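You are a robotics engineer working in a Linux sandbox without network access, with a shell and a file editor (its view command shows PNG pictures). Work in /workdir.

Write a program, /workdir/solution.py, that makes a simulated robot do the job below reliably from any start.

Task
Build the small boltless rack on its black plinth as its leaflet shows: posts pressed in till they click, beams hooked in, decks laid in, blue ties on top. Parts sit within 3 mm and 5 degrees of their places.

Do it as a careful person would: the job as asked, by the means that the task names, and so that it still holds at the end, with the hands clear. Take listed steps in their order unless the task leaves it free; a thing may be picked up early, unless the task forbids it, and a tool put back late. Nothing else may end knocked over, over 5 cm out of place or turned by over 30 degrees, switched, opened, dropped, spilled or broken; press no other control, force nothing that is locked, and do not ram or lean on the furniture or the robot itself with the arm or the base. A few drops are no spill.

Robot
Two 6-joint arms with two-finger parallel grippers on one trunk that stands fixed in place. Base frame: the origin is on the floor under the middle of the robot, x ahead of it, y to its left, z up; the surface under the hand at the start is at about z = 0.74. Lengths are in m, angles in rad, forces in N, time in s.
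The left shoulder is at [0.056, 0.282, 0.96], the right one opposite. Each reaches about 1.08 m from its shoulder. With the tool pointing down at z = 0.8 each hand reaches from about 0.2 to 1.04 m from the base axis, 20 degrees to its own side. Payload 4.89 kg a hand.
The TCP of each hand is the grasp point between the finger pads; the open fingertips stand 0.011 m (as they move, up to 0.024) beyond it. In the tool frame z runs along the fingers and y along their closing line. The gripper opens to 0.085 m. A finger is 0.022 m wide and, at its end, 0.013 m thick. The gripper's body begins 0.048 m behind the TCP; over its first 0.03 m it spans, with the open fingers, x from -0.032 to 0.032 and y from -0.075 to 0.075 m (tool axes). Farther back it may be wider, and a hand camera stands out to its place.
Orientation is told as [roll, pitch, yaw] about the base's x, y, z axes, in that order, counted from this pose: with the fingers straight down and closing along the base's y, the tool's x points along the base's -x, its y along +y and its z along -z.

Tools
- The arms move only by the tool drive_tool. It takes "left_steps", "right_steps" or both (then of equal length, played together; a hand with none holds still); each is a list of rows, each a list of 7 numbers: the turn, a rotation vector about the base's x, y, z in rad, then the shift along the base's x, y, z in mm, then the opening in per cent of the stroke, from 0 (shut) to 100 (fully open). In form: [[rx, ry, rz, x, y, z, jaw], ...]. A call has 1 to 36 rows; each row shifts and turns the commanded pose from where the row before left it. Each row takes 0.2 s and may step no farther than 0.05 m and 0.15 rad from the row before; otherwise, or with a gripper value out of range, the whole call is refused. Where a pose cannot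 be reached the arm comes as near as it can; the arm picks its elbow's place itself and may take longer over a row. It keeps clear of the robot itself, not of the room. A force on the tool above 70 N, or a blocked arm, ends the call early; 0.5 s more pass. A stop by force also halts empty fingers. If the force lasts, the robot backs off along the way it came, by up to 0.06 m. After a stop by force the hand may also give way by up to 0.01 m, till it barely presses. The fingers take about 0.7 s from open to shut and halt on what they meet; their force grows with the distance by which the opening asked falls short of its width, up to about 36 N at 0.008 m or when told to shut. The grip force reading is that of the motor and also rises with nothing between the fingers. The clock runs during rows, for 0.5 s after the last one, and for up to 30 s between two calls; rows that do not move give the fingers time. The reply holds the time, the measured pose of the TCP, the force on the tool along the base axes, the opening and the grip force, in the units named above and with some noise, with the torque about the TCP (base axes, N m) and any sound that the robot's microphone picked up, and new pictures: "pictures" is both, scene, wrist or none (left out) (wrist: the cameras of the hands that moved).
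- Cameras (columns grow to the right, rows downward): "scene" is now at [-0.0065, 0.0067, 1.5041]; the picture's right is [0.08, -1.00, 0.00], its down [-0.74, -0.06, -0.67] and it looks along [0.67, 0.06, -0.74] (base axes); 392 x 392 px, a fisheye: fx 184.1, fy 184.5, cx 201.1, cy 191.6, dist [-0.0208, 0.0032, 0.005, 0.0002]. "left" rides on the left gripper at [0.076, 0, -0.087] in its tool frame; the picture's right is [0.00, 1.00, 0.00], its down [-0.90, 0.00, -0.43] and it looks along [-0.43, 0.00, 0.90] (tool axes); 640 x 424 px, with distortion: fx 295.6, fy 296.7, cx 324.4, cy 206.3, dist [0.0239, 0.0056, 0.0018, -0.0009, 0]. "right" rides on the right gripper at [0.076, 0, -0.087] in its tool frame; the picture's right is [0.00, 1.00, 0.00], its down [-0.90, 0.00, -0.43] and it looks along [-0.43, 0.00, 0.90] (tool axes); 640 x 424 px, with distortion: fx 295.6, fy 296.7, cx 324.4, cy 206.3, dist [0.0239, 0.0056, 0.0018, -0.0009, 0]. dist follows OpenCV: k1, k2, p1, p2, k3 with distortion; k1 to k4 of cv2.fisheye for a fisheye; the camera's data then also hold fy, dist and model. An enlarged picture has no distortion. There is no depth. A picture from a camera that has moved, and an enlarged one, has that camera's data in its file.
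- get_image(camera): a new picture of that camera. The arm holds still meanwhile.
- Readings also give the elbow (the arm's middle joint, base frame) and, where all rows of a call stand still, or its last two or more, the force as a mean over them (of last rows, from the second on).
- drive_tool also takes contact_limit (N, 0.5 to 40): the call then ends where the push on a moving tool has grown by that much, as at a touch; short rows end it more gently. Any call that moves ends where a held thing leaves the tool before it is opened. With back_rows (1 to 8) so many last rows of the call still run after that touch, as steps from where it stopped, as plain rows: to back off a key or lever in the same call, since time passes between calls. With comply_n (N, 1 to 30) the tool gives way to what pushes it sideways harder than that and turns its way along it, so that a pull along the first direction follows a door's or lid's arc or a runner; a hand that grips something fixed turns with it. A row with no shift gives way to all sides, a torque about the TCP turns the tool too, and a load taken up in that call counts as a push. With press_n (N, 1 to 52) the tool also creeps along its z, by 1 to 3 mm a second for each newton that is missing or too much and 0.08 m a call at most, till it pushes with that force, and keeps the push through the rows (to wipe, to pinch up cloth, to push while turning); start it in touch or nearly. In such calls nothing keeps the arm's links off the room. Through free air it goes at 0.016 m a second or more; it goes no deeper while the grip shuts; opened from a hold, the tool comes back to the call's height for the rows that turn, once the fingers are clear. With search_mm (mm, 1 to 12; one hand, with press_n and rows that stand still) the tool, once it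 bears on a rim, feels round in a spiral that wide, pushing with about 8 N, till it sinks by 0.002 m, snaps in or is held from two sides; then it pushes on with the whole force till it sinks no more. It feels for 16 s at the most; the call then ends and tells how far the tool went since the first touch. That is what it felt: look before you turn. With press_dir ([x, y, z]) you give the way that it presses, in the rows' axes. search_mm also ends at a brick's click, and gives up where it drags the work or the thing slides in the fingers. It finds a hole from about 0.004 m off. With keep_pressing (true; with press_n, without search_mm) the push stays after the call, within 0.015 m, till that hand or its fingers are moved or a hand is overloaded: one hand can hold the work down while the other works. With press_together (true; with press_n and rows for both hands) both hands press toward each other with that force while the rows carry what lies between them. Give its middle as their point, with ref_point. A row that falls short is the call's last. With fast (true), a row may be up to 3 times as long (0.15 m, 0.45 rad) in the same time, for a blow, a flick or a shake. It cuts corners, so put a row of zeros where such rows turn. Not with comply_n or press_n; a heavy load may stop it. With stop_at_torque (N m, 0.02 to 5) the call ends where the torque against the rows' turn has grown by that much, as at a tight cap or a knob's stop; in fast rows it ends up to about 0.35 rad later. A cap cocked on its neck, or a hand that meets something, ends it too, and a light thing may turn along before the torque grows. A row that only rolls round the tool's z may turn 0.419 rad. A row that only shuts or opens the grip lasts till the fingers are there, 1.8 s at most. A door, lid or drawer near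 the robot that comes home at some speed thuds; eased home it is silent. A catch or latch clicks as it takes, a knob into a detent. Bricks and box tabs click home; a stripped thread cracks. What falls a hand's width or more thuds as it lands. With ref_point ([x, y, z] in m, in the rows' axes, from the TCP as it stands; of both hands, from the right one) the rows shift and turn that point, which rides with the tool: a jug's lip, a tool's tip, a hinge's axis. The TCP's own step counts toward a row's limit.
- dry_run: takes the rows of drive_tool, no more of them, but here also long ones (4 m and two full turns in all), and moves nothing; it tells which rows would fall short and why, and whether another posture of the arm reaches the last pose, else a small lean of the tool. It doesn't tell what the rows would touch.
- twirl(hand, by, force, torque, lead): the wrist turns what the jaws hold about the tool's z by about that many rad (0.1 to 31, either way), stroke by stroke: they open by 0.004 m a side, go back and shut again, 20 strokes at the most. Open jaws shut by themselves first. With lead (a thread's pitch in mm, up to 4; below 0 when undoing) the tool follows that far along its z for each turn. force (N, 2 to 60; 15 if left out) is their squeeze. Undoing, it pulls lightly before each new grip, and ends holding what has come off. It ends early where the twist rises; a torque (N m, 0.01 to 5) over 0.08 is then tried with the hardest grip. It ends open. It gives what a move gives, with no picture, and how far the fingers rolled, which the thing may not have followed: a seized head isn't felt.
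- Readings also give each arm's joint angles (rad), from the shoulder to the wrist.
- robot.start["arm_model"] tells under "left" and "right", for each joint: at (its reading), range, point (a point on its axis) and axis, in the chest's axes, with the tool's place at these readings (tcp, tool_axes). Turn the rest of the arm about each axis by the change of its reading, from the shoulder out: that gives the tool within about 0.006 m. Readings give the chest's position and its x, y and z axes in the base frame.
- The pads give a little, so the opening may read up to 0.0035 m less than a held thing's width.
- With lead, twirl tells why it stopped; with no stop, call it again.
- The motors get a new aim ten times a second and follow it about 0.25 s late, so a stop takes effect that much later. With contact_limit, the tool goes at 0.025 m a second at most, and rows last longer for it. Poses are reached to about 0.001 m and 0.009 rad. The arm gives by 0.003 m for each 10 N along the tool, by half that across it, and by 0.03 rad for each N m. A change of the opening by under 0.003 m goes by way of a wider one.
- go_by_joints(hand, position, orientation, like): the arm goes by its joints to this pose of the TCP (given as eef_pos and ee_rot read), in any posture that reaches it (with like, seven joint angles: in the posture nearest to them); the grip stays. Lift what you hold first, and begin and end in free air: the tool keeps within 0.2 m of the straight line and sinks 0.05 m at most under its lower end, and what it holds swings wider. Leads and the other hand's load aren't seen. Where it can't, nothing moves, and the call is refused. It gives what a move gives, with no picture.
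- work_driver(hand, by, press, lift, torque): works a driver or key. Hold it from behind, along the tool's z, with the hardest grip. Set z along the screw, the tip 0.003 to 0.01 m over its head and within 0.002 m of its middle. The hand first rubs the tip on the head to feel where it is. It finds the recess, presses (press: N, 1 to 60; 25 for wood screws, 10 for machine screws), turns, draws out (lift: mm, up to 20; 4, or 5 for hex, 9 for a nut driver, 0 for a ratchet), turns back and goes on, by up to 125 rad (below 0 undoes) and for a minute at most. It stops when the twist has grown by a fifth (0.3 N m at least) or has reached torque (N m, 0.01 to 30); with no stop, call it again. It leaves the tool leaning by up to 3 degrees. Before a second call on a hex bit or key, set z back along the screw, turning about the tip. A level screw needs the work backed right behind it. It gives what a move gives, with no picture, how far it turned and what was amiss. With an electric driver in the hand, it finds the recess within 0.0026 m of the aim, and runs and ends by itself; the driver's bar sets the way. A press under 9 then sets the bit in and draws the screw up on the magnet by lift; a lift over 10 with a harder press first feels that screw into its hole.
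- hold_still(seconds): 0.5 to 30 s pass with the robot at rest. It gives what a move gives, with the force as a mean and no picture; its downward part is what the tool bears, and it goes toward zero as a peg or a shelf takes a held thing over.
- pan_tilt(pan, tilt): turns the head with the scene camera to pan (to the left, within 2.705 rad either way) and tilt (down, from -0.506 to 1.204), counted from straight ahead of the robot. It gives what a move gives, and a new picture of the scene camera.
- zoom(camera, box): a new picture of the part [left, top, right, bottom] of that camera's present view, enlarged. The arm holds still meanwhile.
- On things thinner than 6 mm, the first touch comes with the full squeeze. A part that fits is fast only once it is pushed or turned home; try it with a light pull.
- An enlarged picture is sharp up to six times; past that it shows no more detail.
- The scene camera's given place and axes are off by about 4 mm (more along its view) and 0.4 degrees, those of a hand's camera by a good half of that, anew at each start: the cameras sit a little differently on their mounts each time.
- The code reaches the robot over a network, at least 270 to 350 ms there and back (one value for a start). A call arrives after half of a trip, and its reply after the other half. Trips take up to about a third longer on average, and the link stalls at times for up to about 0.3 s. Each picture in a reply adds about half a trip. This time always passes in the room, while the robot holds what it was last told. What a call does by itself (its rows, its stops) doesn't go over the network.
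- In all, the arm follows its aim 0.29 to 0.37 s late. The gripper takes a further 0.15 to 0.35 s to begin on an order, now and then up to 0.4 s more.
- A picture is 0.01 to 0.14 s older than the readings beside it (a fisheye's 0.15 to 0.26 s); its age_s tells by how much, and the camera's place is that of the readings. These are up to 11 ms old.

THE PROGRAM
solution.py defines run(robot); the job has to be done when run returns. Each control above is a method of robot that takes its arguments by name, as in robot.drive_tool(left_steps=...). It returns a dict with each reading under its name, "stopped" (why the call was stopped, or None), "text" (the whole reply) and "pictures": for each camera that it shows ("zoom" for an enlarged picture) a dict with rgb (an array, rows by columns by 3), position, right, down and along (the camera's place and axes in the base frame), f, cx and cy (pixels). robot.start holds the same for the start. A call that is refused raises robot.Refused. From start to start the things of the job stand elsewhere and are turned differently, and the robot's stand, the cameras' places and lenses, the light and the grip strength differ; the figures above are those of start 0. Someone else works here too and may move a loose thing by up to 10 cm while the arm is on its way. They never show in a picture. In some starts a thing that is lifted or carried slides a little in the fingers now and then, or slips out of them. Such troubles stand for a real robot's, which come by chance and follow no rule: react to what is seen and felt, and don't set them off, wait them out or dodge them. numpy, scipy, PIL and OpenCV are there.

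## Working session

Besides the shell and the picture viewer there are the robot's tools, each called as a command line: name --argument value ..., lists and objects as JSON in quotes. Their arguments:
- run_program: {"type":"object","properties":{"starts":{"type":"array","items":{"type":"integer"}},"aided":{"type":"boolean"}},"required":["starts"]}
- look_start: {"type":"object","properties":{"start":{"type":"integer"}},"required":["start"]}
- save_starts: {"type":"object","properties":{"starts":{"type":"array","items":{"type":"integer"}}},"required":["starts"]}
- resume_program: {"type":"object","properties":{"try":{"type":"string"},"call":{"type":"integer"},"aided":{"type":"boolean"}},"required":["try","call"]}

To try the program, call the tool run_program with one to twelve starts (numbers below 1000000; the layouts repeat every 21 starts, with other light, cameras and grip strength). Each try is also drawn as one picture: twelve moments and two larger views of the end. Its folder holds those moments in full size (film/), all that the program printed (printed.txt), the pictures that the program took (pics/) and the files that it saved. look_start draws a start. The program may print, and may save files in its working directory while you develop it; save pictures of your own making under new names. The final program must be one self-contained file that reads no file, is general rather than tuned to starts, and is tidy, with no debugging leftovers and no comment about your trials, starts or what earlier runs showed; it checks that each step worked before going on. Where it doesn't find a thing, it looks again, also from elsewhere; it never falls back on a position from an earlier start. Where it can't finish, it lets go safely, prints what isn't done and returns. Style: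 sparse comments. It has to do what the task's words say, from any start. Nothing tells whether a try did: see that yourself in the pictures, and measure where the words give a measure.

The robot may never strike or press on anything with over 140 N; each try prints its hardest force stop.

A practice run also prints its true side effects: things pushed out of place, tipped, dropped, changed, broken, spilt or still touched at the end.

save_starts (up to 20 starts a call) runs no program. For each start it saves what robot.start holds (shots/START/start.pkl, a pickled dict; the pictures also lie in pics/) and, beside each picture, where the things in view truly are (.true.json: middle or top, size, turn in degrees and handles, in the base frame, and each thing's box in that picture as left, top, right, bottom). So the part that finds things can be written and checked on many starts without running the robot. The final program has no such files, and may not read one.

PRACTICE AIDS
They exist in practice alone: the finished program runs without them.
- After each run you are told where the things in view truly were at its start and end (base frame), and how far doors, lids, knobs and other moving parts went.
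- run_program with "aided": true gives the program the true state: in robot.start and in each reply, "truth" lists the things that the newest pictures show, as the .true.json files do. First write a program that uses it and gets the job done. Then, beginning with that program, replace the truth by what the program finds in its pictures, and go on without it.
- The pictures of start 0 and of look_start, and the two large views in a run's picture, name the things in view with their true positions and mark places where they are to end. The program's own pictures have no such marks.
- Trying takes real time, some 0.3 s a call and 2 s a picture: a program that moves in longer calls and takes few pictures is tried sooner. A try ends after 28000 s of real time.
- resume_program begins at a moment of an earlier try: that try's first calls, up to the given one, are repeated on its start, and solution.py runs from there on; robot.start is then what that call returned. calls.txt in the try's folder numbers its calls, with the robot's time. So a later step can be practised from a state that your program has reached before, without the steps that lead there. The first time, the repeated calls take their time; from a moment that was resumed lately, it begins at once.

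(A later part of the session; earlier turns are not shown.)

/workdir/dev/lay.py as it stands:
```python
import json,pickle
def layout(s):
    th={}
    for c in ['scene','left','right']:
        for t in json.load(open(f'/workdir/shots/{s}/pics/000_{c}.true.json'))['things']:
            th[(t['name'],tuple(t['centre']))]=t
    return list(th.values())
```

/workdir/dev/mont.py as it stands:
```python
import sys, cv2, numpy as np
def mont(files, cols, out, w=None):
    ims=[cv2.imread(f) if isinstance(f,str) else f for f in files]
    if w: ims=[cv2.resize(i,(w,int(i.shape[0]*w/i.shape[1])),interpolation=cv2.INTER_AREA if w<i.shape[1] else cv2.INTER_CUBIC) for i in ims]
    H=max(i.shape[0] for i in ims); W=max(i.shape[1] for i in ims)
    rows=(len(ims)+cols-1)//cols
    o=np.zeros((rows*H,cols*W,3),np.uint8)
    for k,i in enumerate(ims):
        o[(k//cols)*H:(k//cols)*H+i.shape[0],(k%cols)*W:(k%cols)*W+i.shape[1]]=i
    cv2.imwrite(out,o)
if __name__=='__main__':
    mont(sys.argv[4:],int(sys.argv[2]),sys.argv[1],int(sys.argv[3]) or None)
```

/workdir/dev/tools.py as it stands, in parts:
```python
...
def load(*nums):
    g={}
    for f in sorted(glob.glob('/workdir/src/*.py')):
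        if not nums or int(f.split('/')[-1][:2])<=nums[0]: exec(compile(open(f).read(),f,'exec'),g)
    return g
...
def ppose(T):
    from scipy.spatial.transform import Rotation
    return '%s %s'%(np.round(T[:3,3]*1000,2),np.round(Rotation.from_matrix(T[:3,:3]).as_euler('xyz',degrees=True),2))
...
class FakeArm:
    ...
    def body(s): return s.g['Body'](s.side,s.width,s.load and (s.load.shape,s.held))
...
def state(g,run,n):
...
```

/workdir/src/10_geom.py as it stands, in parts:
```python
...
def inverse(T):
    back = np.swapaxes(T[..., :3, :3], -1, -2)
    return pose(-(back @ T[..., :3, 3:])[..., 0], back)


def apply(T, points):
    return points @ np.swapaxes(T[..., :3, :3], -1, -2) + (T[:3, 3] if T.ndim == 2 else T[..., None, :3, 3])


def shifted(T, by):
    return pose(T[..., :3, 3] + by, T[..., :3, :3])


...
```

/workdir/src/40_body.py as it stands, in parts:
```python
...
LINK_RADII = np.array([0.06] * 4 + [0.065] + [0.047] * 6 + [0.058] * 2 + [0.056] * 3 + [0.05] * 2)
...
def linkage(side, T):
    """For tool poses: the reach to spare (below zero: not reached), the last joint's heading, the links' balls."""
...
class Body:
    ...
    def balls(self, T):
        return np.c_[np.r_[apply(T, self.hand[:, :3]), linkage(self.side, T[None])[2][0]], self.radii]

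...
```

run_program --starts '[45,46,47,48,50,54]'

```text
start 45: the program ran to its end; ended at 1112 s after 496 calls; force stops 0; side effects: none; picture: runs/028_start45/film.png
truly, at the start (base frame, m): rack plinth middle [0.764, 0.016, 0.759], turned -134.0 degrees; rack beam middle [0.586, 0.2, 0.753], turned 41.0 degrees; rack beam middle [0.641, 0.158, 0.761], turned -135.0 degrees; rack deck middle [0.467, -0.029, 0.757], turned 133.0 degrees; rack beam middle [0.667, 0.132, 0.761], turned -135.0 degrees; rack beam middle [0.693, 0.106, 0.761], turned -135.0 degrees; rack deck middle [0.607, -0.233, 0.757], turned -53.0 degrees; end tie middle [0.765, 0.306, 0.75], turned 89.0 degrees; end tie middle [0.834, 0.243, 0.75], turned 127.0 degrees; rack post middle [0.851, 0.372, 0.842], turned -153.0 degrees; rack post middle [1.103, 0.169, 0.843], turned 145.0 degrees; rack post middle [0.828, 0.095, 0.766], turned -60.0 degrees; rack post middle [0.906, -0.04, 0.842], turned 112.0 degrees; counter rack leaflet middle [0.863, -0.283, 0.873], turned -137.0 degrees
truly, at the end (base frame, m): rack plinth middle [0.764, 0.016, 0.759], turned -134.0 degrees; rack beam middle [0.801, -0.021, 0.85], turned 46.0 degrees; rack beam middle [0.727, 0.052, 0.92], turned -134.0 degrees; rack deck middle [0.764, 0.015, 0.873], turned 46.0 degrees; rack beam middle [0.802, -0.02, 0.92], turned -134.0 degrees; rack beam middle [0.727, 0.052, 0.85], turned -134.0 degrees; rack deck middle [0.764, 0.015, 0.943], turned -134.0 degrees; end tie middle [0.688, -0.064, 0.96], turned 46.0 degrees; end tie middle [0.84, 0.095, 0.96], turned 46.0 degrees; rack post middle [0.878, 0.059, 0.859], turned -134.0 degrees; rack post middle [0.803, 0.131, 0.859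], turned -133.0 degrees; rack post middle [0.725, -0.1, 0.859], turned 47.0 degrees; rack post middle [0.65, -0.027, 0.859], turned 46.0 degrees
The rack is built.

start 46: the program ran to its end; ended at 1278 s after 522 calls; force stops 0; side effects: none; picture: runs/028_start46/film.png
truly, at the start (base frame, m): rack plinth middle [0.89, -0.135, 0.759], turned -90.0 degrees; rack beam middle [0.597, -0.093, 0.745], turned 94.0 degrees; rack beam middle [0.691, -0.135, 0.761], turned -90.0 degrees; rack deck middle [0.708, -0.375, 0.757], turned 53.0 degrees; rack beam middle [0.728, -0.135, 0.761], turned -90.0 degrees; rack beam middle [0.996, -0.113, 0.753], turned -89.0 degrees; rack deck middle [0.89, -0.39, 0.757], turned -92.0 degrees; end tie middle [0.67, 0.115, 0.75], turned 3.0 degrees; end tie middle [0.74, 0.115, 0.75], turned -2.0 degrees; rack post middle [0.625, 0.074, 0.842], turned -118.0 degrees; rack post middle [0.888, 0.12, 0.85], turned 108.0 degrees; rack post middle [0.901, 0.232, 0.842], turned -146.0 degrees; rack post middle [0.799, 0.057, 0.842], turned -37.0 degrees
truly, at the end (base frame, m): rack plinth middle [0.89, -0.135, 0.759], turned -90.0 degrees; rack beam middle [0.942, -0.135, 0.85], turned -90.0 degrees; rack beam middle [0.942, -0.135, 0.92], turned -90.0 degrees; rack deck middle [0.89, -0.135, 0.873], turned 90.0 degrees; rack beam middle [0.838, -0.135, 0.92], turned -90.0 degrees; rack beam middle [0.838, -0.136, 0.85], turned 90.0 degrees; rack deck middle [0.891, -0.135, 0.943], turned -90.0 degrees; end tie middle [0.89, -0.245, 0.96], turned 90.0 degrees; end tie middle [0.89, -0.025, 0.96], turned -90.0 degrees; rack post middle [0.838, -0.245, 0.859], turned -90.0 degrees; rack post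 middle [0.942, -0.025, 0.859], turned 90.0 degrees; rack post middle [0.838, -0.025, 0.859], turned -90.0 degrees; rack post middle [0.942, -0.245, 0.859], turned -89.0 degrees
The rack is built.

start 47: the program ran to its end; ended at 1069 s after 495 calls; force stops 0; side effects: none; picture: runs/028_start47/film.png
truly, at the start (base frame, m): rack plinth middle [0.758, -0.019, 0.759], turned -139.0 degrees; rack beam middle [0.595, 0.174, 0.759], turned 47.0 degrees; rack beam middle [0.641, 0.158, 0.761], turned -135.0 degrees; rack deck middle [0.448, -0.038, 0.757], turned -131.0 degrees; rack beam middle [0.667, 0.132, 0.761], turned -135.0 degrees; rack beam middle [0.693, 0.106, 0.761], turned -135.0 degrees; rack deck middle [0.546, -0.148, 0.757], turned -134.0 degrees; end tie middle [0.812, 0.388, 0.75], turned 124.0 degrees; end tie middle [0.823, 0.318, 0.75], turned 140.0 degrees; rack post middle [0.888, 0.114, 0.842], turned -85.0 degrees; rack post middle [1.044, 0.173, 0.842], turned -53.0 degrees; rack post middle [0.892, 0.311, 0.842], turned 105.0 degrees; rack post middle [0.955, -0.014, 0.842], turned 123.0 degrees; counter rack leaflet middle [0.839, -0.252, 0.873], turned -129.0 degrees
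truly, at the end (base frame, m): rack plinth middle [0.758, -0.019, 0.759], turned -139.0 degrees; rack beam middle [0.793, -0.059, 0.85], turned 41.0 degrees; rack beam middle [0.725, 0.02, 0.85], turned -139.0 degrees; rack deck middle [0.758, -0.019, 0.943], turned -139.0 degrees; rack beam middle [0.724, 0.02, 0.92], turned -139.0 degrees; rack beam middle [0.792, -0.059, 0.92], turned -139.0 degrees; rack deck middle [0.759, -0.02, 0.873], turned -139.0 degrees; end tie middle [0.842, 0.052, 0.96], turned 41.0 degrees; end tie middle [0.675, -0.091, 0.96], turned 41.0 degrees; rack post middle [0.808, 0.092, 0.859], turned -139.0 degrees; rack post middle [0.876, 0.013, 0.859], turned 41.0 degrees; rack post middle [0.641, -0.052, 0.859], turned 40.0 degrees; rack post middle [0.709, -0.131, 0.859], turned 40.0 degrees; counter rack leaflet middle [0.839, -0.252, 0.873], turned -129.0 degrees
The rack is built.

start 48: the program ran to its end; ended at 1181 s after 531 calls; force stops 0; side effects: none; picture: runs/028_start48/film.png
truly, at the start (base frame, m): rack plinth middle [0.768, 0.018, 0.759], turned -141.0 degrees; rack beam middle [0.615, 0.184, 0.761], turned -135.0 degrees; rack beam middle [0.641, 0.158, 0.761], turned -135.0 degrees; rack deck middle [0.491, -0.071, 0.757], turned -135.0 degrees; rack beam middle [0.667, 0.132, 0.761], turned -135.0 degrees; rack beam middle [0.693, 0.106, 0.761], turned -135.0 degrees; rack deck middle [0.596, -0.181, 0.757], turned -142.0 degrees; end tie middle [0.781, 0.313, 0.75], turned -96.0 degrees; end tie middle [0.856, 0.386, 0.75], turned -117.0 degrees; rack post middle [0.943, 0.318, 0.843], turned 166.0 degrees; rack post middle [1.11, 0.209, 0.842], turned 24.0 degrees; rack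 post middle [0.651, 0.277, 0.842], turned -157.0 degrees; rack post middle [0.97, 0.038, 0.842], turned -138.0 degrees; counter rack leaflet middle [0.851, -0.207, 0.873], turned -131.0 degrees
truly, at the end (base frame, m): rack plinth middle [0.768, 0.018, 0.759], turned -141.0 degrees; rack beam middle [0.735, 0.058, 0.85], turned -140.0 degrees; rack beam middle [0.735, 0.058, 0.92], turned -141.0 degrees; rack deck middle [0.768, 0.018, 0.943], turned -141.0 degrees; rack beam middle [0.801, -0.022, 0.92], turned -141.0 degrees; rack beam middle [0.801, -0.023, 0.85], turned -140.0 degrees; rack deck middle [0.769, 0.018, 0.873], turned -141.0 degrees; end tie middle [0.683, -0.052, 0.96], turned -141.0 degrees; end tie middle [0.853, 0.088, 0.96], turned -141.0 degrees; rack post middle [0.82, 0.128, 0.859], turned -140.0 degrees; rack post middle [0.886, 0.048, 0.859], turned 40.0 degrees; rack post middle [0.65, -0.012, 0.859], turned -140.0 degrees; rack post middle [0.716, -0.092, 0.859], turned -140.0 degrees
The rack is built.

start 50: the program ran to its end; ended at 1193 s after 522 calls; force stops 0; side effects: none; picture: runs/028_start50/film.png
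truly, at the start (base frame, m): rack plinth middle [0.868, -0.056, 0.759], turned -89.0 degrees; rack beam middle [0.623, -0.05, 0.753], turned -94.0 degrees; rack beam middle [0.656, 0.154, 0.753], turned -58.0 degrees; rack deck middle [0.711, -0.327, 0.757], turned -114.0 degrees; rack beam middle [0.729, -0.085, 0.761], turned -90.0 degrees; rack beam middle [0.766, -0.085, 0.761], turned -90.0 degrees; rack deck middle [0.908, -0.315, 0.757], turned -88.0 degrees; end tie middle [0.783, 0.168, 0.75], turned 179.0 degrees; end tie middle [0.74, 0.165, 0.75], turned -2.0 degrees; rack post middle [1.057, 0.215, 0.75], turned 102.0 degrees; rack post middle [0.995, 0.272, 0.842], turned 80.0 degrees; rack post middle [0.861, 0.334, 0.782], turned 91.0 degrees; rack post middle [0.743, 0.066, 0.842], turned 81.0 degrees; white tray middle [0.73, 0.44, 0.76], turned -90.0 degrees
truly, at the end (base frame, m): rack plinth middle [0.868, -0.056, 0.759], turned -89.0 degrees; rack beam middle [0.92, -0.055, 0.85], turned 91.0 degrees; rack beam middle [0.816, -0.057, 0.92], turned -89.0 degrees; rack deck middle [0.868, -0.056, 0.873], turned -89.0 degrees; rack beam middle [0.92, -0.055, 0.92], turned 91.0 degrees; rack beam middle [0.816, -0.056, 0.85], turned 91.0 degrees; rack deck middle [0.867, -0.056, 0.943], turned -89.0 degrees; end tie middle [0.867, 0.054, 0.96], turned -89.0 degrees; end tie middle [0.87, -0.166, 0.96], turned -89.0 degrees; rack post middle [0.922, -0.165, 0.859], turned 91.0 degrees; rack post middle [0.814, 0.053, 0.859], turned 91.0 degrees; rack post middle [0.918, 0.055, 0.859], turned -89.0 degrees; rack post middle [0.818, -0.166, 0.859], turned 92.0 degrees
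The rack is built.

start 54: the program ran to its end; ended at 1288 s after 552 calls; force stops 0; side effects: none; picture: runs/028_start54/film.png
truly, at the start (base frame, m): rack plinth middle [0.727, 0.072, 0.759], turned -140.0 degrees; rack beam middle [0.544, 0.255, 0.761], turned -135.0 degrees; rack beam middle [0.57, 0.229, 0.761], turned -135.0 degrees; rack deck middle [0.403, 0.046, 0.757], turned -131.0 degrees; rack beam middle [0.596, 0.203, 0.761], turned -135.0 degrees; rack beam middle [0.607, 0.142, 0.756], turned -145.0 degrees; rack deck middle [0.547, -0.12, 0.757], turned -144.0 degrees; end tie middle [0.735, 0.435, 0.75], turned -58.0 degrees; end tie middle [0.798, 0.399, 0.75], turned -30.0 degrees; rack post middle [0.983, 0.075, 0.842], turned -174.0 degrees; rack post middle [0.956, 0.193, 0.842], turned 21.0 degrees; rack post middle [0.825, 0.249, 0.85], turned 27.0 degrees; rack post middle [0.86, 0.367, 0.842], turned -10.0 degrees; counter rack leaflet middle [0.794, -0.189, 0.873], turned -125.0 degrees
truly, at the end (base frame, m): rack plinth middle [0.727, 0.072, 0.759], turned -140.0 degrees; rack beam middle [0.76, 0.032, 0.92], turned -140.0 degrees; rack beam middle [0.693, 0.112, 0.92], turned -140.0 degrees; rack deck middle [0.727, 0.072, 0.943], turned -140.0 degrees; rack beam middle [0.694, 0.112, 0.85], turned -140.0 degrees; rack beam middle [0.76, 0.032, 0.85], turned -140.0 degrees; rack deck middle [0.727, 0.072, 0.873], turned -140.0 degrees; end tie middle [0.642, 0.002, 0.96], turned -140.0 degrees; end tie middle [0.811, 0.142, 0.96], turned -140.0 degrees; rack post middle [0.844, 0.103, 0.859], turned -140.0 degrees; rack post middle [0.675, -0.038, 0.859], turned 40.0 degrees; rack post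 middle [0.778, 0.183, 0.859], turned 40.0 degrees; rack post middle [0.609, 0.042, 0.859], turned 40.0 degrees; counter rack leaflet middle [0.794, -0.189, 0.873], turned -125.0 degrees
Setback: the tie is not where it was
The rack is built.
```

```bash
cd /workdir; for r in runs/028*; do echo == $r; grep -E "TROUBLE|DETOUR|DRAG|HANDOVER|call [0-9]+ " $r/log.txt | grep -v "snap" | cut -c1-220; done
```

```text
== runs/028_start45
== runs/028_start46
89 234 transfer DETOUR beam right cost 5.3 from [996.3 -114.0 740.8|-0.0 -0.0 90.6] grasp [-54.3 0.0 34.2|171.2 -0.0 55.6] twist 8 lean 0 tool [647.2 216.7 774.2|-55.0 1.0 169.2]
167 443 transfer HANDOVER beam left cost 7.0 from [583.9 -93.9 744.0|65.6 70.1 73.4] grasp [-50.0 24.5 20.0|0.0 127.3 -127.3] twist 0 lean 56 tool [711.5 44.2 1083.6|-40.8 0.4 -53.5] taker [2.3 0.0 33.3|-0.0 -170.0 -0.0]
== runs/028_start47
== runs/028_start48
    call 311 drive_tool  the right forearm leant on something, up to 5 N
    call 312 drive_tool  the right forearm leant on something, up to 8 N
    call 313 drive_tool  the right forearm leant on something, up to 8 N
== runs/028_start50
23 57 transfer HANDOVER post left cost 4.1 from [956.3 192.4 750.2|-75.6 59.7 -61.8] grasp [0.0 -20.2 11.6|-58.1 58.1 75.7] twist 0 lean 56 tool [693.5 150.0 952.3|-37.6 -39.7 -84.6] taker [0.0 -3.5 201.0|-119.3 119.3 15
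== runs/028_start54
TROUBLE 423 the tie is not where it was
```

View /workdir/runs/028_start54/film.png

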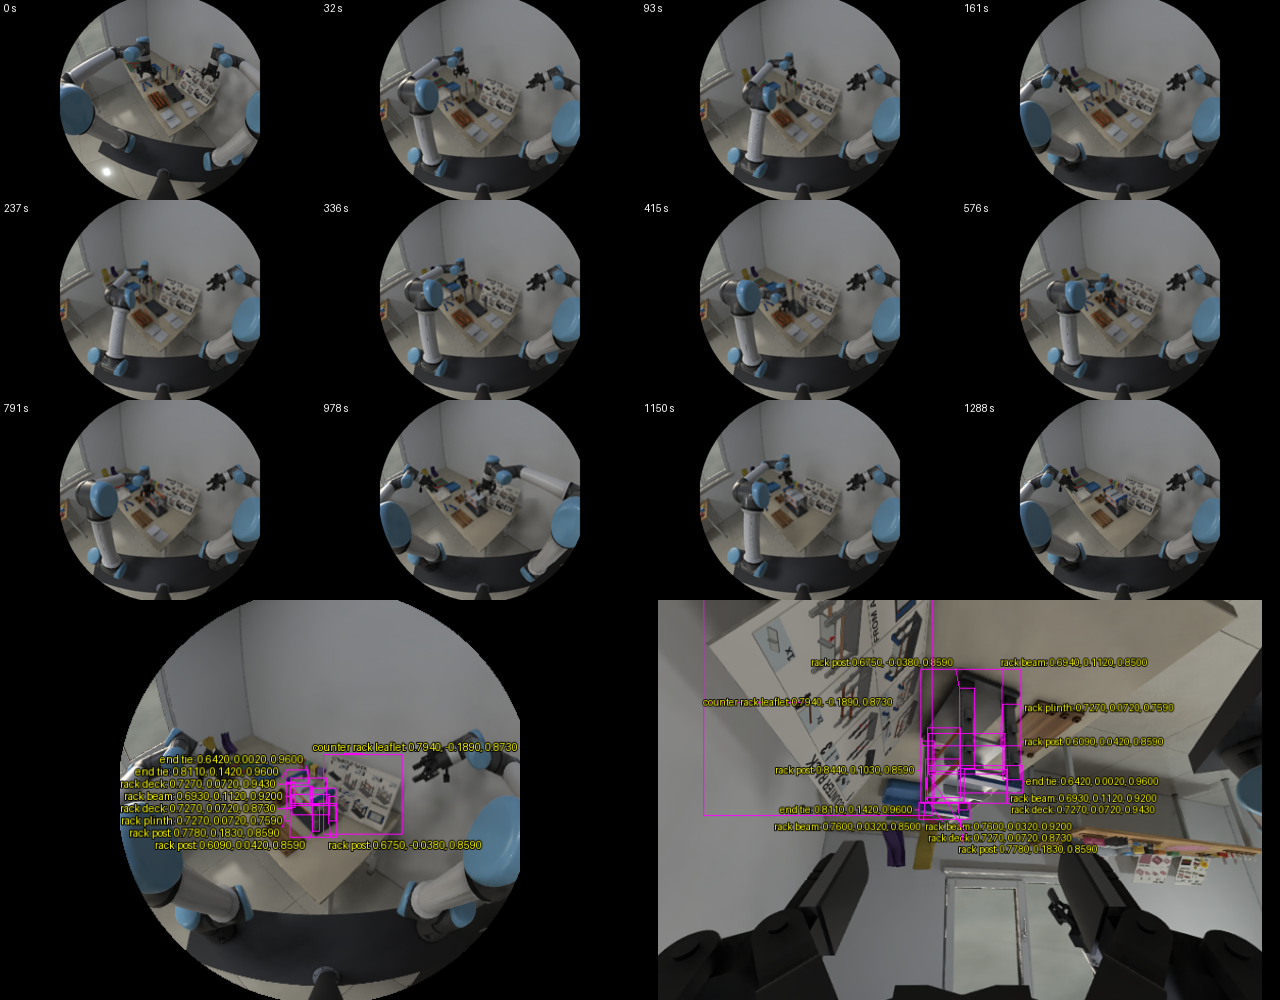

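```bash
cd /workdir; grep -n "" runs/028_start48/log.txt | awk -F: '{print}' | sed -n '/transfer lower deck/,/transfer upper near/p' | cut -c1-260; sed -n 300,320p runs/028_start48/calls.txt | cut -c1-200
```

```text
75:261 612 transfer lower deck right cost 0.1 from [594.8 -181.0 741.1|-0.0 0.0 -142.0] grasp [0.0 0.0 39.4|127.3 -127.3 0.0] twist 0 lean 0 tool [767.1 17.5 895.8|-0.0 0.0 -50.5]
76:  268 635 prelook [-0.4 -0.4 0.4|0.0 0.0 -0.0] 0.60 0.65 v29
77:  272 645 grasp F [0.19 0.13 0.06] T [0.03 0.07 0.  ] w 3.8 load  
78:  277 656 measure [0.6 0.4 -0.1|0.0 0.1 -0.1] [-0.2 -0.7 0.0|0.0 0.0 -0.0] 0.71 580.40 0.54 918.40 v30
79:  283 668 measure [-0.1 0.3 0.2|0.1 0.1 -0.0] [0.1 0.2 -0.0|-0.0 0.0 -0.1] 0.74 593.00 0.55 1291.60 v31
80:  289 679 measure [-0.0 0.1 0.3|-0.2 -0.1 0.0] [-0.1 0.1 -0.0|-0.0 0.0 0.0] 0.74 608.20 0.59 1651.80 v32
81:  294 691 press 4 0.41 F [-1.3 -0.5 -2. ] T [ 0.02 -0.03  0.01] w 3.8 load [-1.5 0.8 116.4|-0.1 -0.1 0.1] stopped in row 10
82:  295 693 press 7 0.21 F [-0.2 -0.5  1. ] T [ 0.1   0.03 -0.03] w 3.8 load [-1.2 0.3 116.2|-0.2 -0.0 0.1] stopped in row 4 
83:  298 694 measure [0.1 0.3 -0.2|0.0 0.0 -0.1] [-0.2 -0.0 0.0|-0.0 0.0 0.0] 0.70 547.80 0.57 1581.20 v33
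84:  298 694 height 0.32
85:  303 703 placed 4 v34
86:  303 703 misfit lower deck [-0.6 0.0 0.4|-0.2 -0.0 0.0] 0.68 652.40
87:303 703 transfer upper far beam right cost 0.4 from [666.3 132.0 749.0|0.0 -0.0 -135.1] grasp [0.0 0.0 33.5|180.0 -0.0 0.0] twist 0 lean 0 tool [800.7 -21.9 940.8|0.0 0.0 39.4]
88:  308 722 prelook [-0.5 -0.1 -0.3|-0.0 -0.0 -0.0] 0.68 0.88 v35
89:    call 311 drive_tool  the right forearm leant on something, up to 5 N
90:    call 312 drive_tool  the right forearm leant on something, up to 8 N
91:  312 733 grasp F [ 0.03 -0.07  0.07] T [-0.04  0.02  0.01] w 9.9 load  
92:    call 313 drive_tool  the right forearm leant on something, up to 8 N
93:  317 743 measure [0.7 0.9 0.4|0.4 -0.0 0.0] [-0.2 0.7 0.0|0.0 0.0 0.0] 0.81 299.80 0.52 1505.60 v36
94:  323 752 measure [-0.0 0.1 0.0|0.5 0.1 0.0] [0.0 -0.1 0.0|0.0 0.0 0.0] 0.81 304.80 0.53 1429.20 v37
95:  328 762 nudge [-2.7 38.5 187.0|0.0 -0.0 3.7] F [ 0.7 -0.1 -0.4] T [ 0.01  0.   -0.01] w 9.9 load [-2.4 38.4 187.6|-0.1 0.1 3.5] 
96:  329 765 nudge [1.0 38.5 187.0|0.0 -0.0 3.7] F [-0.4 -0.2 -0.7] T [-0.01  0.01  0.05] w 9.9 load [0.6 38.8 187.2|-0.1 0.1 3.5] 
97:  330 768 nudge [1.2 52.0 185.0|0.0 0.0 0.0] F [1.6 3.5 0.3] T [ 0.01  0.05 -0.07] w 9.9 load [0.5 51.5 185.7|-0.0 0.3 -0.1] 
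98:  333 769 measure [0.2 0.5 -0.5|0.6 -0.0 -0.0] [-0.1 0.0 0.0|0.0 0.0 0.0] 0.83 268.60 0.51 1450.60 v38
99:  334 773 nudge [0.8 52.0 185.0|0.0 0.0 0.0] F [ 0.   0.3 -0.6] T [-0.03 -0.01 -0.03] w 9.9 load [0.8 51.9 184.7|-0.1 0.1 -0.0] 
100:  335 775 nudge [-4.2 52.0 185.0|0.0 0.0 0.0] F [-0.1  0.1 -0.8] T [-0.01  0.02  0.02] w 9.9 load [-0.1 52.1 184.3|-0.1 0.1 -0.0] stopped in row 6 
101:  336 777 nudge [5.8 52.0 185.0|0.0 0.0 0.0] F [ 0.6  0.  -1.1] T [-0.03  0.02  0.01] w 9.9 load [0.9 52.7 184.7|-0.1 0.1 -0.0] stopped in row 5 
102:  341 785 press 4 0.19 F [-0.6 -1.1  0.6] T [-0.08  0.04  0.01] w 9.9 load [0.6 52.1 167.2|-0.2 0.0 -0.0] stopped in row 12
103:  342 787 press 7 0.19 F [-0.4 -0.8  1.3] T [-0.07  0.06  0.  ] w 9.9 load [0.5 52.0 167.2|-0.2 0.0 -0.0] stopped in row 4 
104:  345 788 measure [-0.2 0.2 -0.0|0.7 -0.1 0.0] [-0.3 0.1 -0.0|0.0 0.0 -0.1] 0.83 256.40 0.52 1486.20 v39
105:  345 788 height 0.25
106:  350 798 placed 4 v40
107:  350 798 misfit upper far beam [0.0 -0.0 0.1|0.0 0.0 0.0] 0.80 381.40
108:350 798 transfer upper near beam left cost 0.1 from [640.3 158.3 749.0|-0.0 -0.0 44.9] grasp [0.0 0.0 33.5|0.0 180.0 0.0] twist 0 lean 0 tool [735.4 58.2 940.9|0.0 0.0 39.4]
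300 701.8 s drive_tool
301 703.2 s drive_tool
302 703.7 s zoom
303 704.3 s zoom
304 715.2 s drive_tool
305 721.3 s drive_tool
306 722.5 s drive_tool
307 723.1 s zoom
308 723.6 s zoom
309 727.6 s drive_tool
310 729.0 s drive_tool
311 731.2 s drive_tool
312 733.1 s drive_tool
313 735.4 s drive_tool
314 741.6 s drive_tool
315 742.7 s drive_tool
316 743.3 s zoom
317 743.8 s zoom
318 747.0 s drive_tool
319 748.4 s drive_tool
320 750.4 s drive_tool
```

```bash
cd /workdir; grep -l "leant on" runs/*/log.txt; grep -h "leant on" runs/*/log.txt | cut -c1-200; sed -n '/transfer upper deck/,$p' runs/028_start54/log.txt | cut -c1-230 | head -30
```

```text
runs/021_start27/log.txt
runs/028_start48/log.txt
    call 279 drive_tool  the right forearm leant on something, up to 8 N
    call 280 drive_tool  the right forearm leant on something, up to 12 N
    call 281 drive_tool  the right forearm leant on something, up to 12 N
    call 282 drive_tool  the right forearm leant on something, up to 9 N
    call 311 drive_tool  the right forearm leant on something, up to 5 N
    call 312 drive_tool  the right forearm leant on something, up to 8 N
    call 313 drive_tool  the right forearm leant on something, up to 8 N
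376 832 transfer upper deck left cost 0.1 from [402.5 47.7 739.7|0.0 -0.0 48.6] grasp [0.0 0.0 39.4|127.3 127.3 0.0] twist 0 lean 0 tool [726.0 73.4 965.2|0.0 0.0 -50.0]
  381 844 prelook [-0.8 -0.2 1.2|-0.0 -0.0 -0.0] 0.67 0.85 v47
  385 854 grasp F [-0.38  0.11  0.3 ] T [ 0.   -0.02  0.02] w 4.0 load  
  390 862 measure [0.3 -1.5 0.8|-0.2 -0.2 0.1] [-0.1 0.3 -0.0|-0.0 0.0 -0.0] 0.59 675.80 0.55 875.60 v48
  397 876 measure [0.2 0.5 -0.6|-0.0 0.1 0.0] [0.6 -0.0 0.0|-0.0 0.0 0.0] 0.59 614.20 0.52 1201.20 v49
  404 887 measure [0.1 0.0 -0.2|-0.0 -0.1 0.0] [-0.7 0.1 0.0|-0.0 0.0 -0.0] 0.63 582.80 0.55 1828.00 v50
  409 899 press 4 0.11 F [ 0.1 -0.1 -0.1] T [0.08 0.05 0.01] w 4.0 load [0.9 -0.4 186.1|-0.2 0.2 -179.8] stopped in row 10
  410 900 press 7 0.21 F [ 0.5 -0.2 -0.4] T [0.02 0.   0.  ] w 4.0 load [0.2 0.2 186.2|-0.2 0.2 -179.8] stopped in row 4 
  413 902 measure [-0.3 -0.4 -0.4|0.2 0.1 -0.1] [0.2 -0.1 -0.0|-0.0 0.0 0.0] 0.62 562.60 0.53 1806.00 v51
  413 902 height -0.18
  418 911 placed 4 v52
  418 911 misfit upper deck [0.0 0.0 -0.1|-0.1 0.0 0.0] 0.50 628.40
418 911 transfer left tie left cost 0.4 from [797.2 400.5 740.4|-0.0 0.0 -29.6] grasp [0.0 0.0 33.3|127.3 -127.3 0.0] twist 0 lean 0 tool [810.3 143.6 982.0|0.0 0.0 -50.0]
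  423 928 prelook [0.1 -25.7 2.3|0.0 0.0 -2.8] 0.04 -0.09 v53
TROUBLE 423 the tie is not where it was
  461 1058 survey 10 20 t 0.74 t 0.59 v54
461 1058 transfer left tie left cost 0.4 from [732.0 342.1 740.2|-0.0 0.0 -31.2] grasp [0.0 0.0 33.3|127.3 -127.3 0.0] twist 0 lean 0 tool [810.4 143.7 981.9|0.0 0.0 -50.2]
  466 1097 prelook [-0.1 -0.1 0.3|0.0 0.0 -0.1] 0.57 0.77 v55
  471 1109 grasp F [-0.09 -0.04  0.2 ] T [ 0.04 -0.03  0.01] w 21.9 load  
  476 1119 measure [-0.2 0.1 -0.0|-0.1 -0.7 0.3] [0.3 0.5 0.0|-0.0 -0.0 0.0] 0.67 273.80 0.54 1163.20 v56
  482 1127 measure [0.3 0.1 0.3|0.1 -0.5 -0.1] [0.0 -0.1 0.0|-0.0 -0.0 0.1] 0.66 264.80 0.55 1191.80 v57
  485 1136 press 4 1.01 F [-0.4  0.3  0.6] T [0.02 0.05 0.04] w 21.9 load [-110.0 0.2 210.0|-0.2 0.1 0.2] stopped in row 10
  486 1137 press 7 1.01 F [-0.3 -0.7  1. ] T [ 0.01 -0.01  0.02] w 21.9 load [-109.9 0.1 210.0|0.1 -0.3 0.2] stopped in row 4 
  487 1139 press 11 0.91 F [-0.7  0.2  1.6] T [-0.03  0.03 -0.01] w 21.9 load [-109.8 0.2 209.9|0.1 -0.2 0.2] stopped in row 5 
  488 1141 press 16 0.71 F [0.1 0.8 0.9] T [-0.04 -0.11 -0.01] w 21.9 load [-110.0 0.5 209.7|0.2 -0.1 0.2] stopped in row 6 
  491 1142 measure [0.1 -0.3 0.4|-0.6 -0.6 0.1] [0.1 -0.1 0.0|-0.0 -0.0 0.0] 0.64 264.40 0.57 1213.60 v58
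  491 1142 height 1.81
  496 1152 placed 4 v59
  496 1152 misfit left tie [0.0 0.0 1.0|-0.1 0.0 0.0] 0.63 367.80
496 1152 transfer right tie left cost 0.3 from [733.9 436.5 740.6|-0.0 0.0 -58.1] grasp [0.0 0.0 33.3|127.3 -127.3 0.0] twist 0 lean 0 tool [641.3 2.1 982.1|0.0 0.0 -50.1]
```

```bash
cd /workdir; grep -B12 -A6 "call 279" runs/021_start27/log.txt | cut -c1-250; ls runs/028_start48/ | head -20; ls runs/028_start48/film; ls runs/028_start48/pics | sed -n '1,5p'; ls runs/028_start48/pics | wc -l; cat dev/ov.py; cat dev/tools.py
```

```text
  241 508 prelook [-0.9 0.5 1.4|-0.0 0.0 -0.0] 0.65 v29
  250 528 measure [0.2 0.8 -0.5|-0.0 0.2 -0.1] [-0.7 -0.2 -0.0|-0.0 0.0 -0.1] 0.63 0.57 v30
  256 537 measure [0.1 -0.2 -0.1|-0.0 -0.0 -0.0] [-0.1 0.3 -0.0|-0.0 0.0 0.0] 0.66 0.58 v31
  261 545 measure [-0.2 0.4 0.3|0.0 0.0 0.0] [0.1 0.0 -0.0|-0.0 0.0 0.0] 0.69 0.59 v32
  263 551 press 4 0.23 F [-0.5  0.4 -2.1] T [ 0.   -0.02  0.02] w 4.0 load [-0.7 0.1 116.2|-0.2 0.0 0.1] stopped in row 10
  264 553 press 7 0.03 F [-0.1  1.3  0.3] T [ 0.03 -0.02  0.03] w 4.0 load [-1.0 0.1 116.0|-0.2 0.1 0.1] stopped in row 4 
  267 554 measure [-0.2 -0.2 -0.1|0.1 0.0 0.1] [-0.0 -0.0 -0.0|-0.0 0.0 -0.0] 0.70 0.56 v33
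  267 554 height 0.28
  272 562 placed 4 v34
  272 562 misfit lower deck [-0.5 -0.0 -0.1|-0.0 0.1 0.0] 0.64 621.40
272 562 transfer upper far beam right cost 0.4 from [667.2 133.2 748.5|-0.0 -0.0 44.8] grasp [0.0 0.0 33.5|0.0 180.0 0.0] twist 0 lean 0 tool [801.6 -21.2 940.5|0.0 0.0 39.2]
  277 580 prelook [0.5 -0.1 0.2|-0.0 -0.0 0.0] 0.72 v35
    call 279 drive_tool  the right forearm leant on something, up to 8 N
    call 280 drive_tool  the right forearm leant on something, up to 12 N
    call 281 drive_tool  the right forearm leant on something, up to 12 N
    call 282 drive_tool  the right forearm leant on something, up to 9 N
  286 599 measure [-1.6 0.0 -0.8|0.7 0.2 -0.2] [0.6 -0.4 0.0|-0.0 0.0 0.0] 0.85 0.52 v36
  294 610 measure [-0.4 0.4 -0.1|0.3 -0.2 0.1] [-0.0 -0.2 0.0|-0.0 0.0 -0.0] 0.86 0.52 v37
  299 620 nudge [-2.7 38.5 187.0|-0.0 -0.0 -176.3] F [-0.9  0.  -1.6] T [ 0.04 -0.01  0.03] w 10.2 load [-2.3 38.6 186.5|0.6 -0.0 -176.5] 
calls.txt
film
film.png
log.txt
pics
printed.txt
solution.py
v000.pkl
v001.pkl
v002.pkl
v003.pkl
v004.pkl
v005.pkl
v006.pkl
v007.pkl
v008.pkl
v009.pkl
v010.pkl
v011.pkl
v012.pkl
00_0s.png
01_33s.png
02_88s.png
03_130s.png
04_221s.png
05_279s.png
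06_393s.png
07_494s.png
08_684s.png
09_947s.png
10_1056s.png
11_1181s.png
000_left.json
000_left.png
000_right.json
000_right.png
000_scene.json
446
from tools import *
g=load(); globals().update(g)
run=sys.argv[1]; ims=[]
for n in map(int,sys.argv[2:]):
    b,V=state(g,run,n)
    for v in V: ims.append(cv2.resize(overlay(g,v,[b.rack,*b.loose],2),None,fx=0.5*640/v.size[0]*1.0,fy=0.5*640/v.size[0]*1.0,interpolation=cv2.INTER_AREA)[:520])
mont(ims,3,'dev/m.png')
import os; os.environ['OMP_NUM_THREADS']=os.environ['OPENBLAS_NUM_THREADS']='1'
import sys,pickle,glob,time
sys.path.insert(0,'/workdir/dev')
from mont import mont
from lay import layout
def load(*nums):
    g={}
    for f in sorted(glob.glob('/workdir/src/*.py')):
        if not nums or int(f.split('/')[-1][:2])<=nums[0]: exec(compile(open(f).read(),f,'exec'),g)
    return g
import numpy as np,cv2
np.set_printoptions(precision=3,suppress=True,linewidth=180)
def overlay(g,view,parts,k=2,crop=None,gam=0.7):
    im=(255*(view.rgb[:,:,::-1]/255.)**gam).astype(np.uint8)
    im=cv2.resize(im,None,fx=k,fy=k,interpolation=cv2.INTER_CUBIC)
    for p in parts:
        e=g['Edges'](view,p,parts); uv,o=e.uv,e.outline
        for (u,v),oo in zip((uv+0.5)*k-0.5,o): cv2.circle(im,(int(u*16),int(v*16)),12,(0,255,0) if oo else (255,0,255),-1,cv2.LINE_AA,4)
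    if crop: im=im[crop[1]*k:crop[3]*k,crop[0]*k:crop[2]*k]
    return im
def true_parts(g,things):
    out=[]
    for t in things:
        k=t['name'].split()[-1]
        if k in g['SHAPES']:
            T=g['flat_pose'](*t['centre'][:2],t['foot_top_z'][0],np.radians(t['yaw']))
            p=g['Part'](k,T); p.truth=t; out.append(p)
    return out
def ppose(T):
    from scipy.spatial.transform import Rotation
    return '%s %s'%(np.round(T[:3,3]*1000,2),np.round(Rotation.from_matrix(T[:3,:3]).as_euler('xyz',degrees=True),2))
def unpack(g,items):
    cams={'scene':g['Camera'](0.005,0.007),'left':g['Camera'](0.0025,0.004),'right':g['Camera'](0.0025,0.004)}; out=[]
    for d in items:
        v=object.__new__(g['View']); v.camera=cams[d['who']]; v.who=d['who']
        v.screens=[(g['hand_outline'](w),T) for w,T in d['hands']]; v.balls=d['balls']
        v.given,v.focal,v.centre,v.lens,v.fisheye=d['given'],d['focal'],d['centre'],d['lens'],d['fisheye']
        v.rgb=d['rgb'].astype(np.float32); v.size=np.array(v.rgb.shape[1::-1]); v.slopes={}; v.colours=None
        v.camera.saved=d['err']; out.append(v)
    return out,cams
def survey_data(g,s):
    S,tr=pickle.load(open(glob.glob(f'/workdir/runs/01[134]_start{s}/survey.pkl')[0],'rb'))
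    V,cams=unpack(g,S); parts=[]
    for t in tr:
        k=t['name'].split()[-1]
        if k in g['SHAPES']:
            R=g['turn'](g['Z']*np.radians(t['yaw']))@g['turn'](g['X']*np.radians(t['tilt'])*(t['tilt']>20))
            p=g['Part'](k,g['pose'](np.array(t['centre'])-R@g['SHAPES'][k].middle,R)); p.truth=t
            if k=='plinth' and p.pose[0,1]<0: p.pose=p.pose@g['HALF_TURN']
            parts.append(p)
    return V,cams,parts,tr
def unpack2(g,items):
    cams={}; out=[]
    for d in items:
        if d['who'] not in cams:
            c=g['Camera'](0.005,0.007) if d['who']=='scene' else g['Camera'](0.0025,0.004)
            c.error=d['expected'].copy(); c.settle(); c.error=d['err'].copy(); c.table_tone=d['tone']; cams[d['who']]=c
        v=object.__new__(g['View']); v.camera=cams[d['who']]; v.who=d['who']
        v.screens=[(g['Shape'](b,1e3),T) for b,T in d['screens']]; v.balls=d['balls']
        v.given,v.focal,v.centre,v.lens,v.fisheye=d['given'],d['focal'],d['centre'],d['lens'],d['fisheye']
        v.rgb=(d['rgb'] if 'rgb' in d else cv2.imdecode(d['jpg'],1)).astype(np.float32); v.size=np.array(v.rgb.shape[1::-1]); v.slopes={}; v.colours=None
        out.append(v)
    return out,cams
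class FakeArm:
    def __init__(s,g,side,tool,width,load):
        s.g,s.side,s.tool,s.width,s.load=g,side,tool,width,load; s.aim=tool; s.name='left' if side>0 else 'right'
        s.held=g['inverse'](tool)@load.pose if load else None
    @property
    def body(s): return s.g['Body'](s.side,s.width,s.load and (s.load.shape,s.held))
class FakeRig:
    def other(s,arm): return s.arms[arm is s.arms[0]]
def state(g,run,n):
    f=glob.glob(f'/workdir/runs/{run}/v{n:03d}.pkl')[0]; d=pickle.load(open(f,'rb'))
    b=object.__new__(g['Builder']); b.rng=np.random.default_rng(0); b.unseen=False
    b.rack=g['Part']('plinth',d['rack'][0]); b.set_built([s for s in g['SLOTS'] if s.name in d['rack'][1]])
    b.loose=[g['Part'](k,T) for k,T in d['loose']]
    b.rig=FakeRig(); b.rig.arms=[FakeArm(g,s,T,w,None if l is None else b.loose[l]) for s,(T,w,l) in zip((1,-1),d['arms'])]
    V,cams=unpack2(g,d['views']); b.extra=d.get('extra')
    return b,V
```

```bash
cd /workdir; python3 dev/ov.py 028_start48 35 36; cd dev; cat > q10.py <<'E'
from tools import *
g=load(); globals().update(g)
b,V=state(g,'028_start48',35)
arm=b.rig.arms[1]
print(ppose(arm.tool), ppose(b.rack.pose))
T=shifted(arm.tool,-0.04*Z)
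sp,_,links=linkage(-1,T[None]); print(sp); print(np.c_[links[0],LINK_RADII])
print(np.c_[apply(inverse(b.rack.pose),links[0]),LINK_RADII])
o=b.rig.arms[0]; print(o.body.balls(o.tool)[-18:])
E
python3 q10.py
```

```text
[665.64 132.17 821.7 ] [ 179.9    -0.15 -135.19] [767.69  18.28 740.31] [  -0.     -0.   -140.63]
[0.105]
[[ 0.104 -0.227  1.053  0.06 ]
 [ 0.164 -0.188  1.1    0.06 ]
 [ 0.224 -0.15   1.146  0.06 ]
 [ 0.283 -0.111  1.193  0.06 ]
 [ 0.358 -0.227  1.193  0.065]
 [ 0.401 -0.199  1.169  0.047]
 [ 0.443 -0.172  1.145  0.047]
 [ 0.486 -0.144  1.121  0.047]
 [ 0.528 -0.117  1.096  0.047]
 [ 0.57  -0.089  1.072  0.047]
 [ 0.613 -0.062  1.048  0.047]
 [ 0.663 -0.047  1.024  0.058]
 [ 0.623  0.016  1.024  0.058]
 [ 0.564  0.066  1.024  0.056]
 [ 0.616  0.1    1.024  0.056]
 [ 0.666  0.132  1.046  0.056]
 [ 0.666  0.132  0.994  0.05 ]
 [ 0.666  0.132  0.954  0.05 ]]
[[ 0.668 -0.231  0.313  0.06 ]
 [ 0.598 -0.223  0.359  0.06 ]
 [ 0.527 -0.215  0.406  0.06 ]
 [ 0.456 -0.207  0.453  0.06 ]
 [ 0.472 -0.07   0.453  0.065]
 [ 0.422 -0.065  0.428  0.047]
 [ 0.371 -0.059  0.404  0.047]
 [ 0.321 -0.053  0.38   0.047]
 [ 0.271 -0.048  0.356  0.047]
 [ 0.221 -0.042  0.332  0.047]
 [ 0.171 -0.036  0.308  0.047]
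 [ 0.122 -0.016  0.284  0.058]
 [ 0.114 -0.09   0.284  0.058]
 [ 0.127 -0.166  0.284  0.056]
 [ 0.066 -0.159  0.284  0.056]
 [ 0.006 -0.152  0.305  0.056]
 [ 0.006 -0.152  0.253  0.05 ]
 [ 0.006 -0.153  0.213  0.05 ]]
[[ 0.097  0.283  1.126  0.06 ]
 [ 0.082  0.274  1.21   0.06 ]
 [ 0.067  0.266  1.293  0.06 ]
 [ 0.052  0.257  1.376  0.06 ]
 [-0.016  0.378  1.376  0.065]
 [ 0.033  0.405  1.37   0.047]
 [ 0.081  0.432  1.364  0.047]
 [ 0.13   0.459  1.358  0.047]
 [ 0.178  0.486  1.352  0.047]
 [ 0.227  0.514  1.345  0.047]
 [ 0.276  0.541  1.339  0.047]
 [ 0.317  0.581  1.333  0.058]
 [ 0.353  0.516  1.333  0.058]
 [ 0.37   0.44   1.333  0.056]
 [ 0.425  0.471  1.334  0.056]
 [ 0.469  0.513  1.352  0.056]
 [ 0.487  0.483  1.313  0.05 ]
 [ 0.501  0.461  1.283  0.05 ]]
```

View /workdir/dev/m.png

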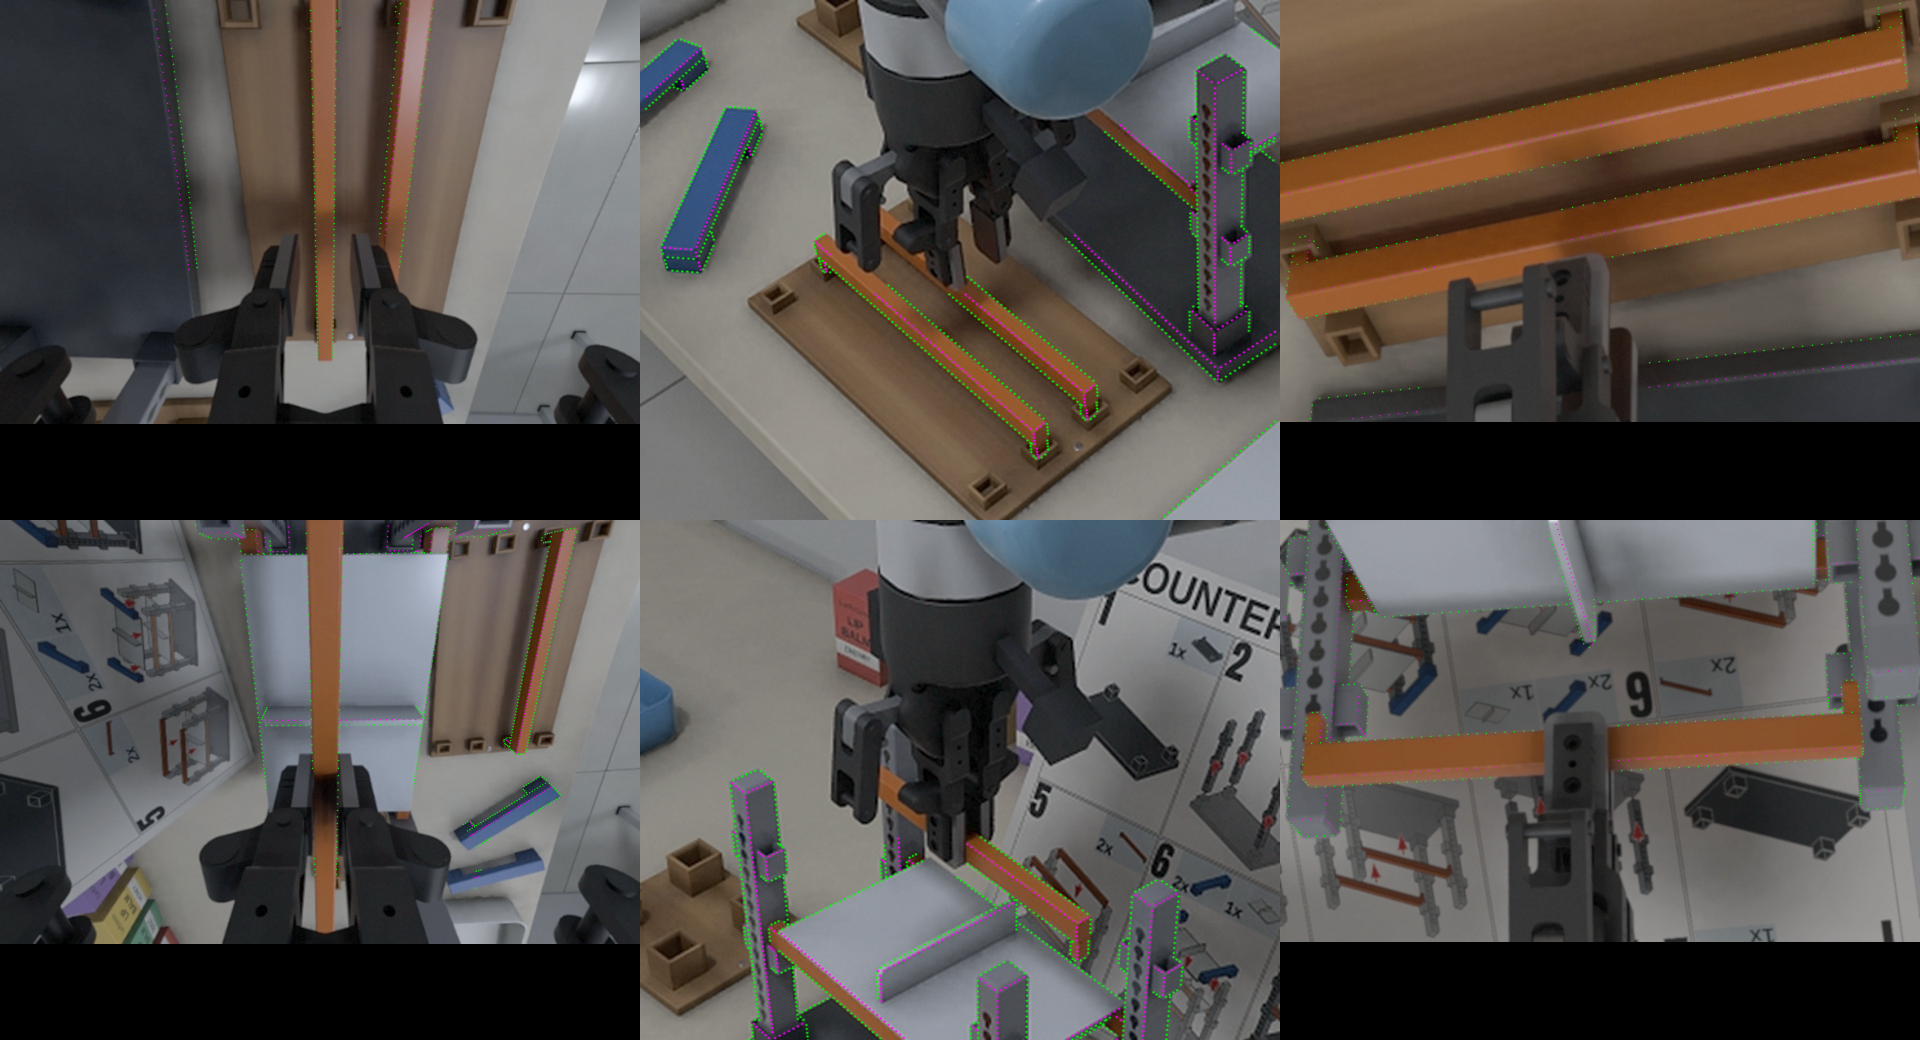

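```bash
cd /workdir; grep -n "pan_tilt\|get_image" runs/028_start48/calls.txt; ls runs/028_start48/pics | grep -E "^(30[4-9]|31[0-8])"; cd dev; cat > q10.py <<'E'
from tools import *
import json
g=load(); globals().update(g)
st=pickle.load(open(glob.glob('/workdir/shots/*/start.pkl')[0],'rb'))
print(glob.glob('/workdir/shots/*/start.pkl')[0])
am=st['arm_model']['right']
print(am)
E
python3 q10.py
```

```text
3:3 8.9 s pan_tilt
305_right.json
305_right.png
306_zoom.json
306_zoom.png
307_zoom.json
307_zoom.png
315_right.json
315_right.png
316_zoom.json
316_zoom.png
317_zoom.json
317_zoom.png
/workdir/shots/3/start.pkl
{'at': [0.11851, 0.19495, 0.0, 1.41651, 1.61164, 1.5708, 0.11833], 'range': [[-2.96706, 2.96706], [-1.65806, 1.95477], [0.0, 0.0], [0.03491, 2.86234], [-1.15192, 4.76475], [-2.96706, 2.96706], [-3.05433, 3.05433]], 'point': [[0.06, -0.42, 0.0], [0.0437, -0.283, 0.0], [0.0437, -0.283, 0.0], [0.1409, -0.4033, 0.417], [0.5298, -0.357, 0.401], [0.5148, -0.2309, 0.401], [0.6141, -0.2191, 0.3011]], 'axis': [[0.0, 0.0, 1.0], [-0.1182, 0.993, 0.0], [0.0, 0.0, 0.0], [-0.1182, 0.993, 0.0], [0.1182, -0.993, 0.0], [-0.993, -0.1182, -0.0001], [0.0001, 0.0, -1.0]], 'slides': [False, False, False, False, False, False, False], 'tcp': [0.6141, -0.2191, 0.159], 'tool_axes': [[-1.0, -0.0001, -0.0001], [-0.0001, 1.0, 0.0], [0.0001, 0.0, -1.0]]}
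```

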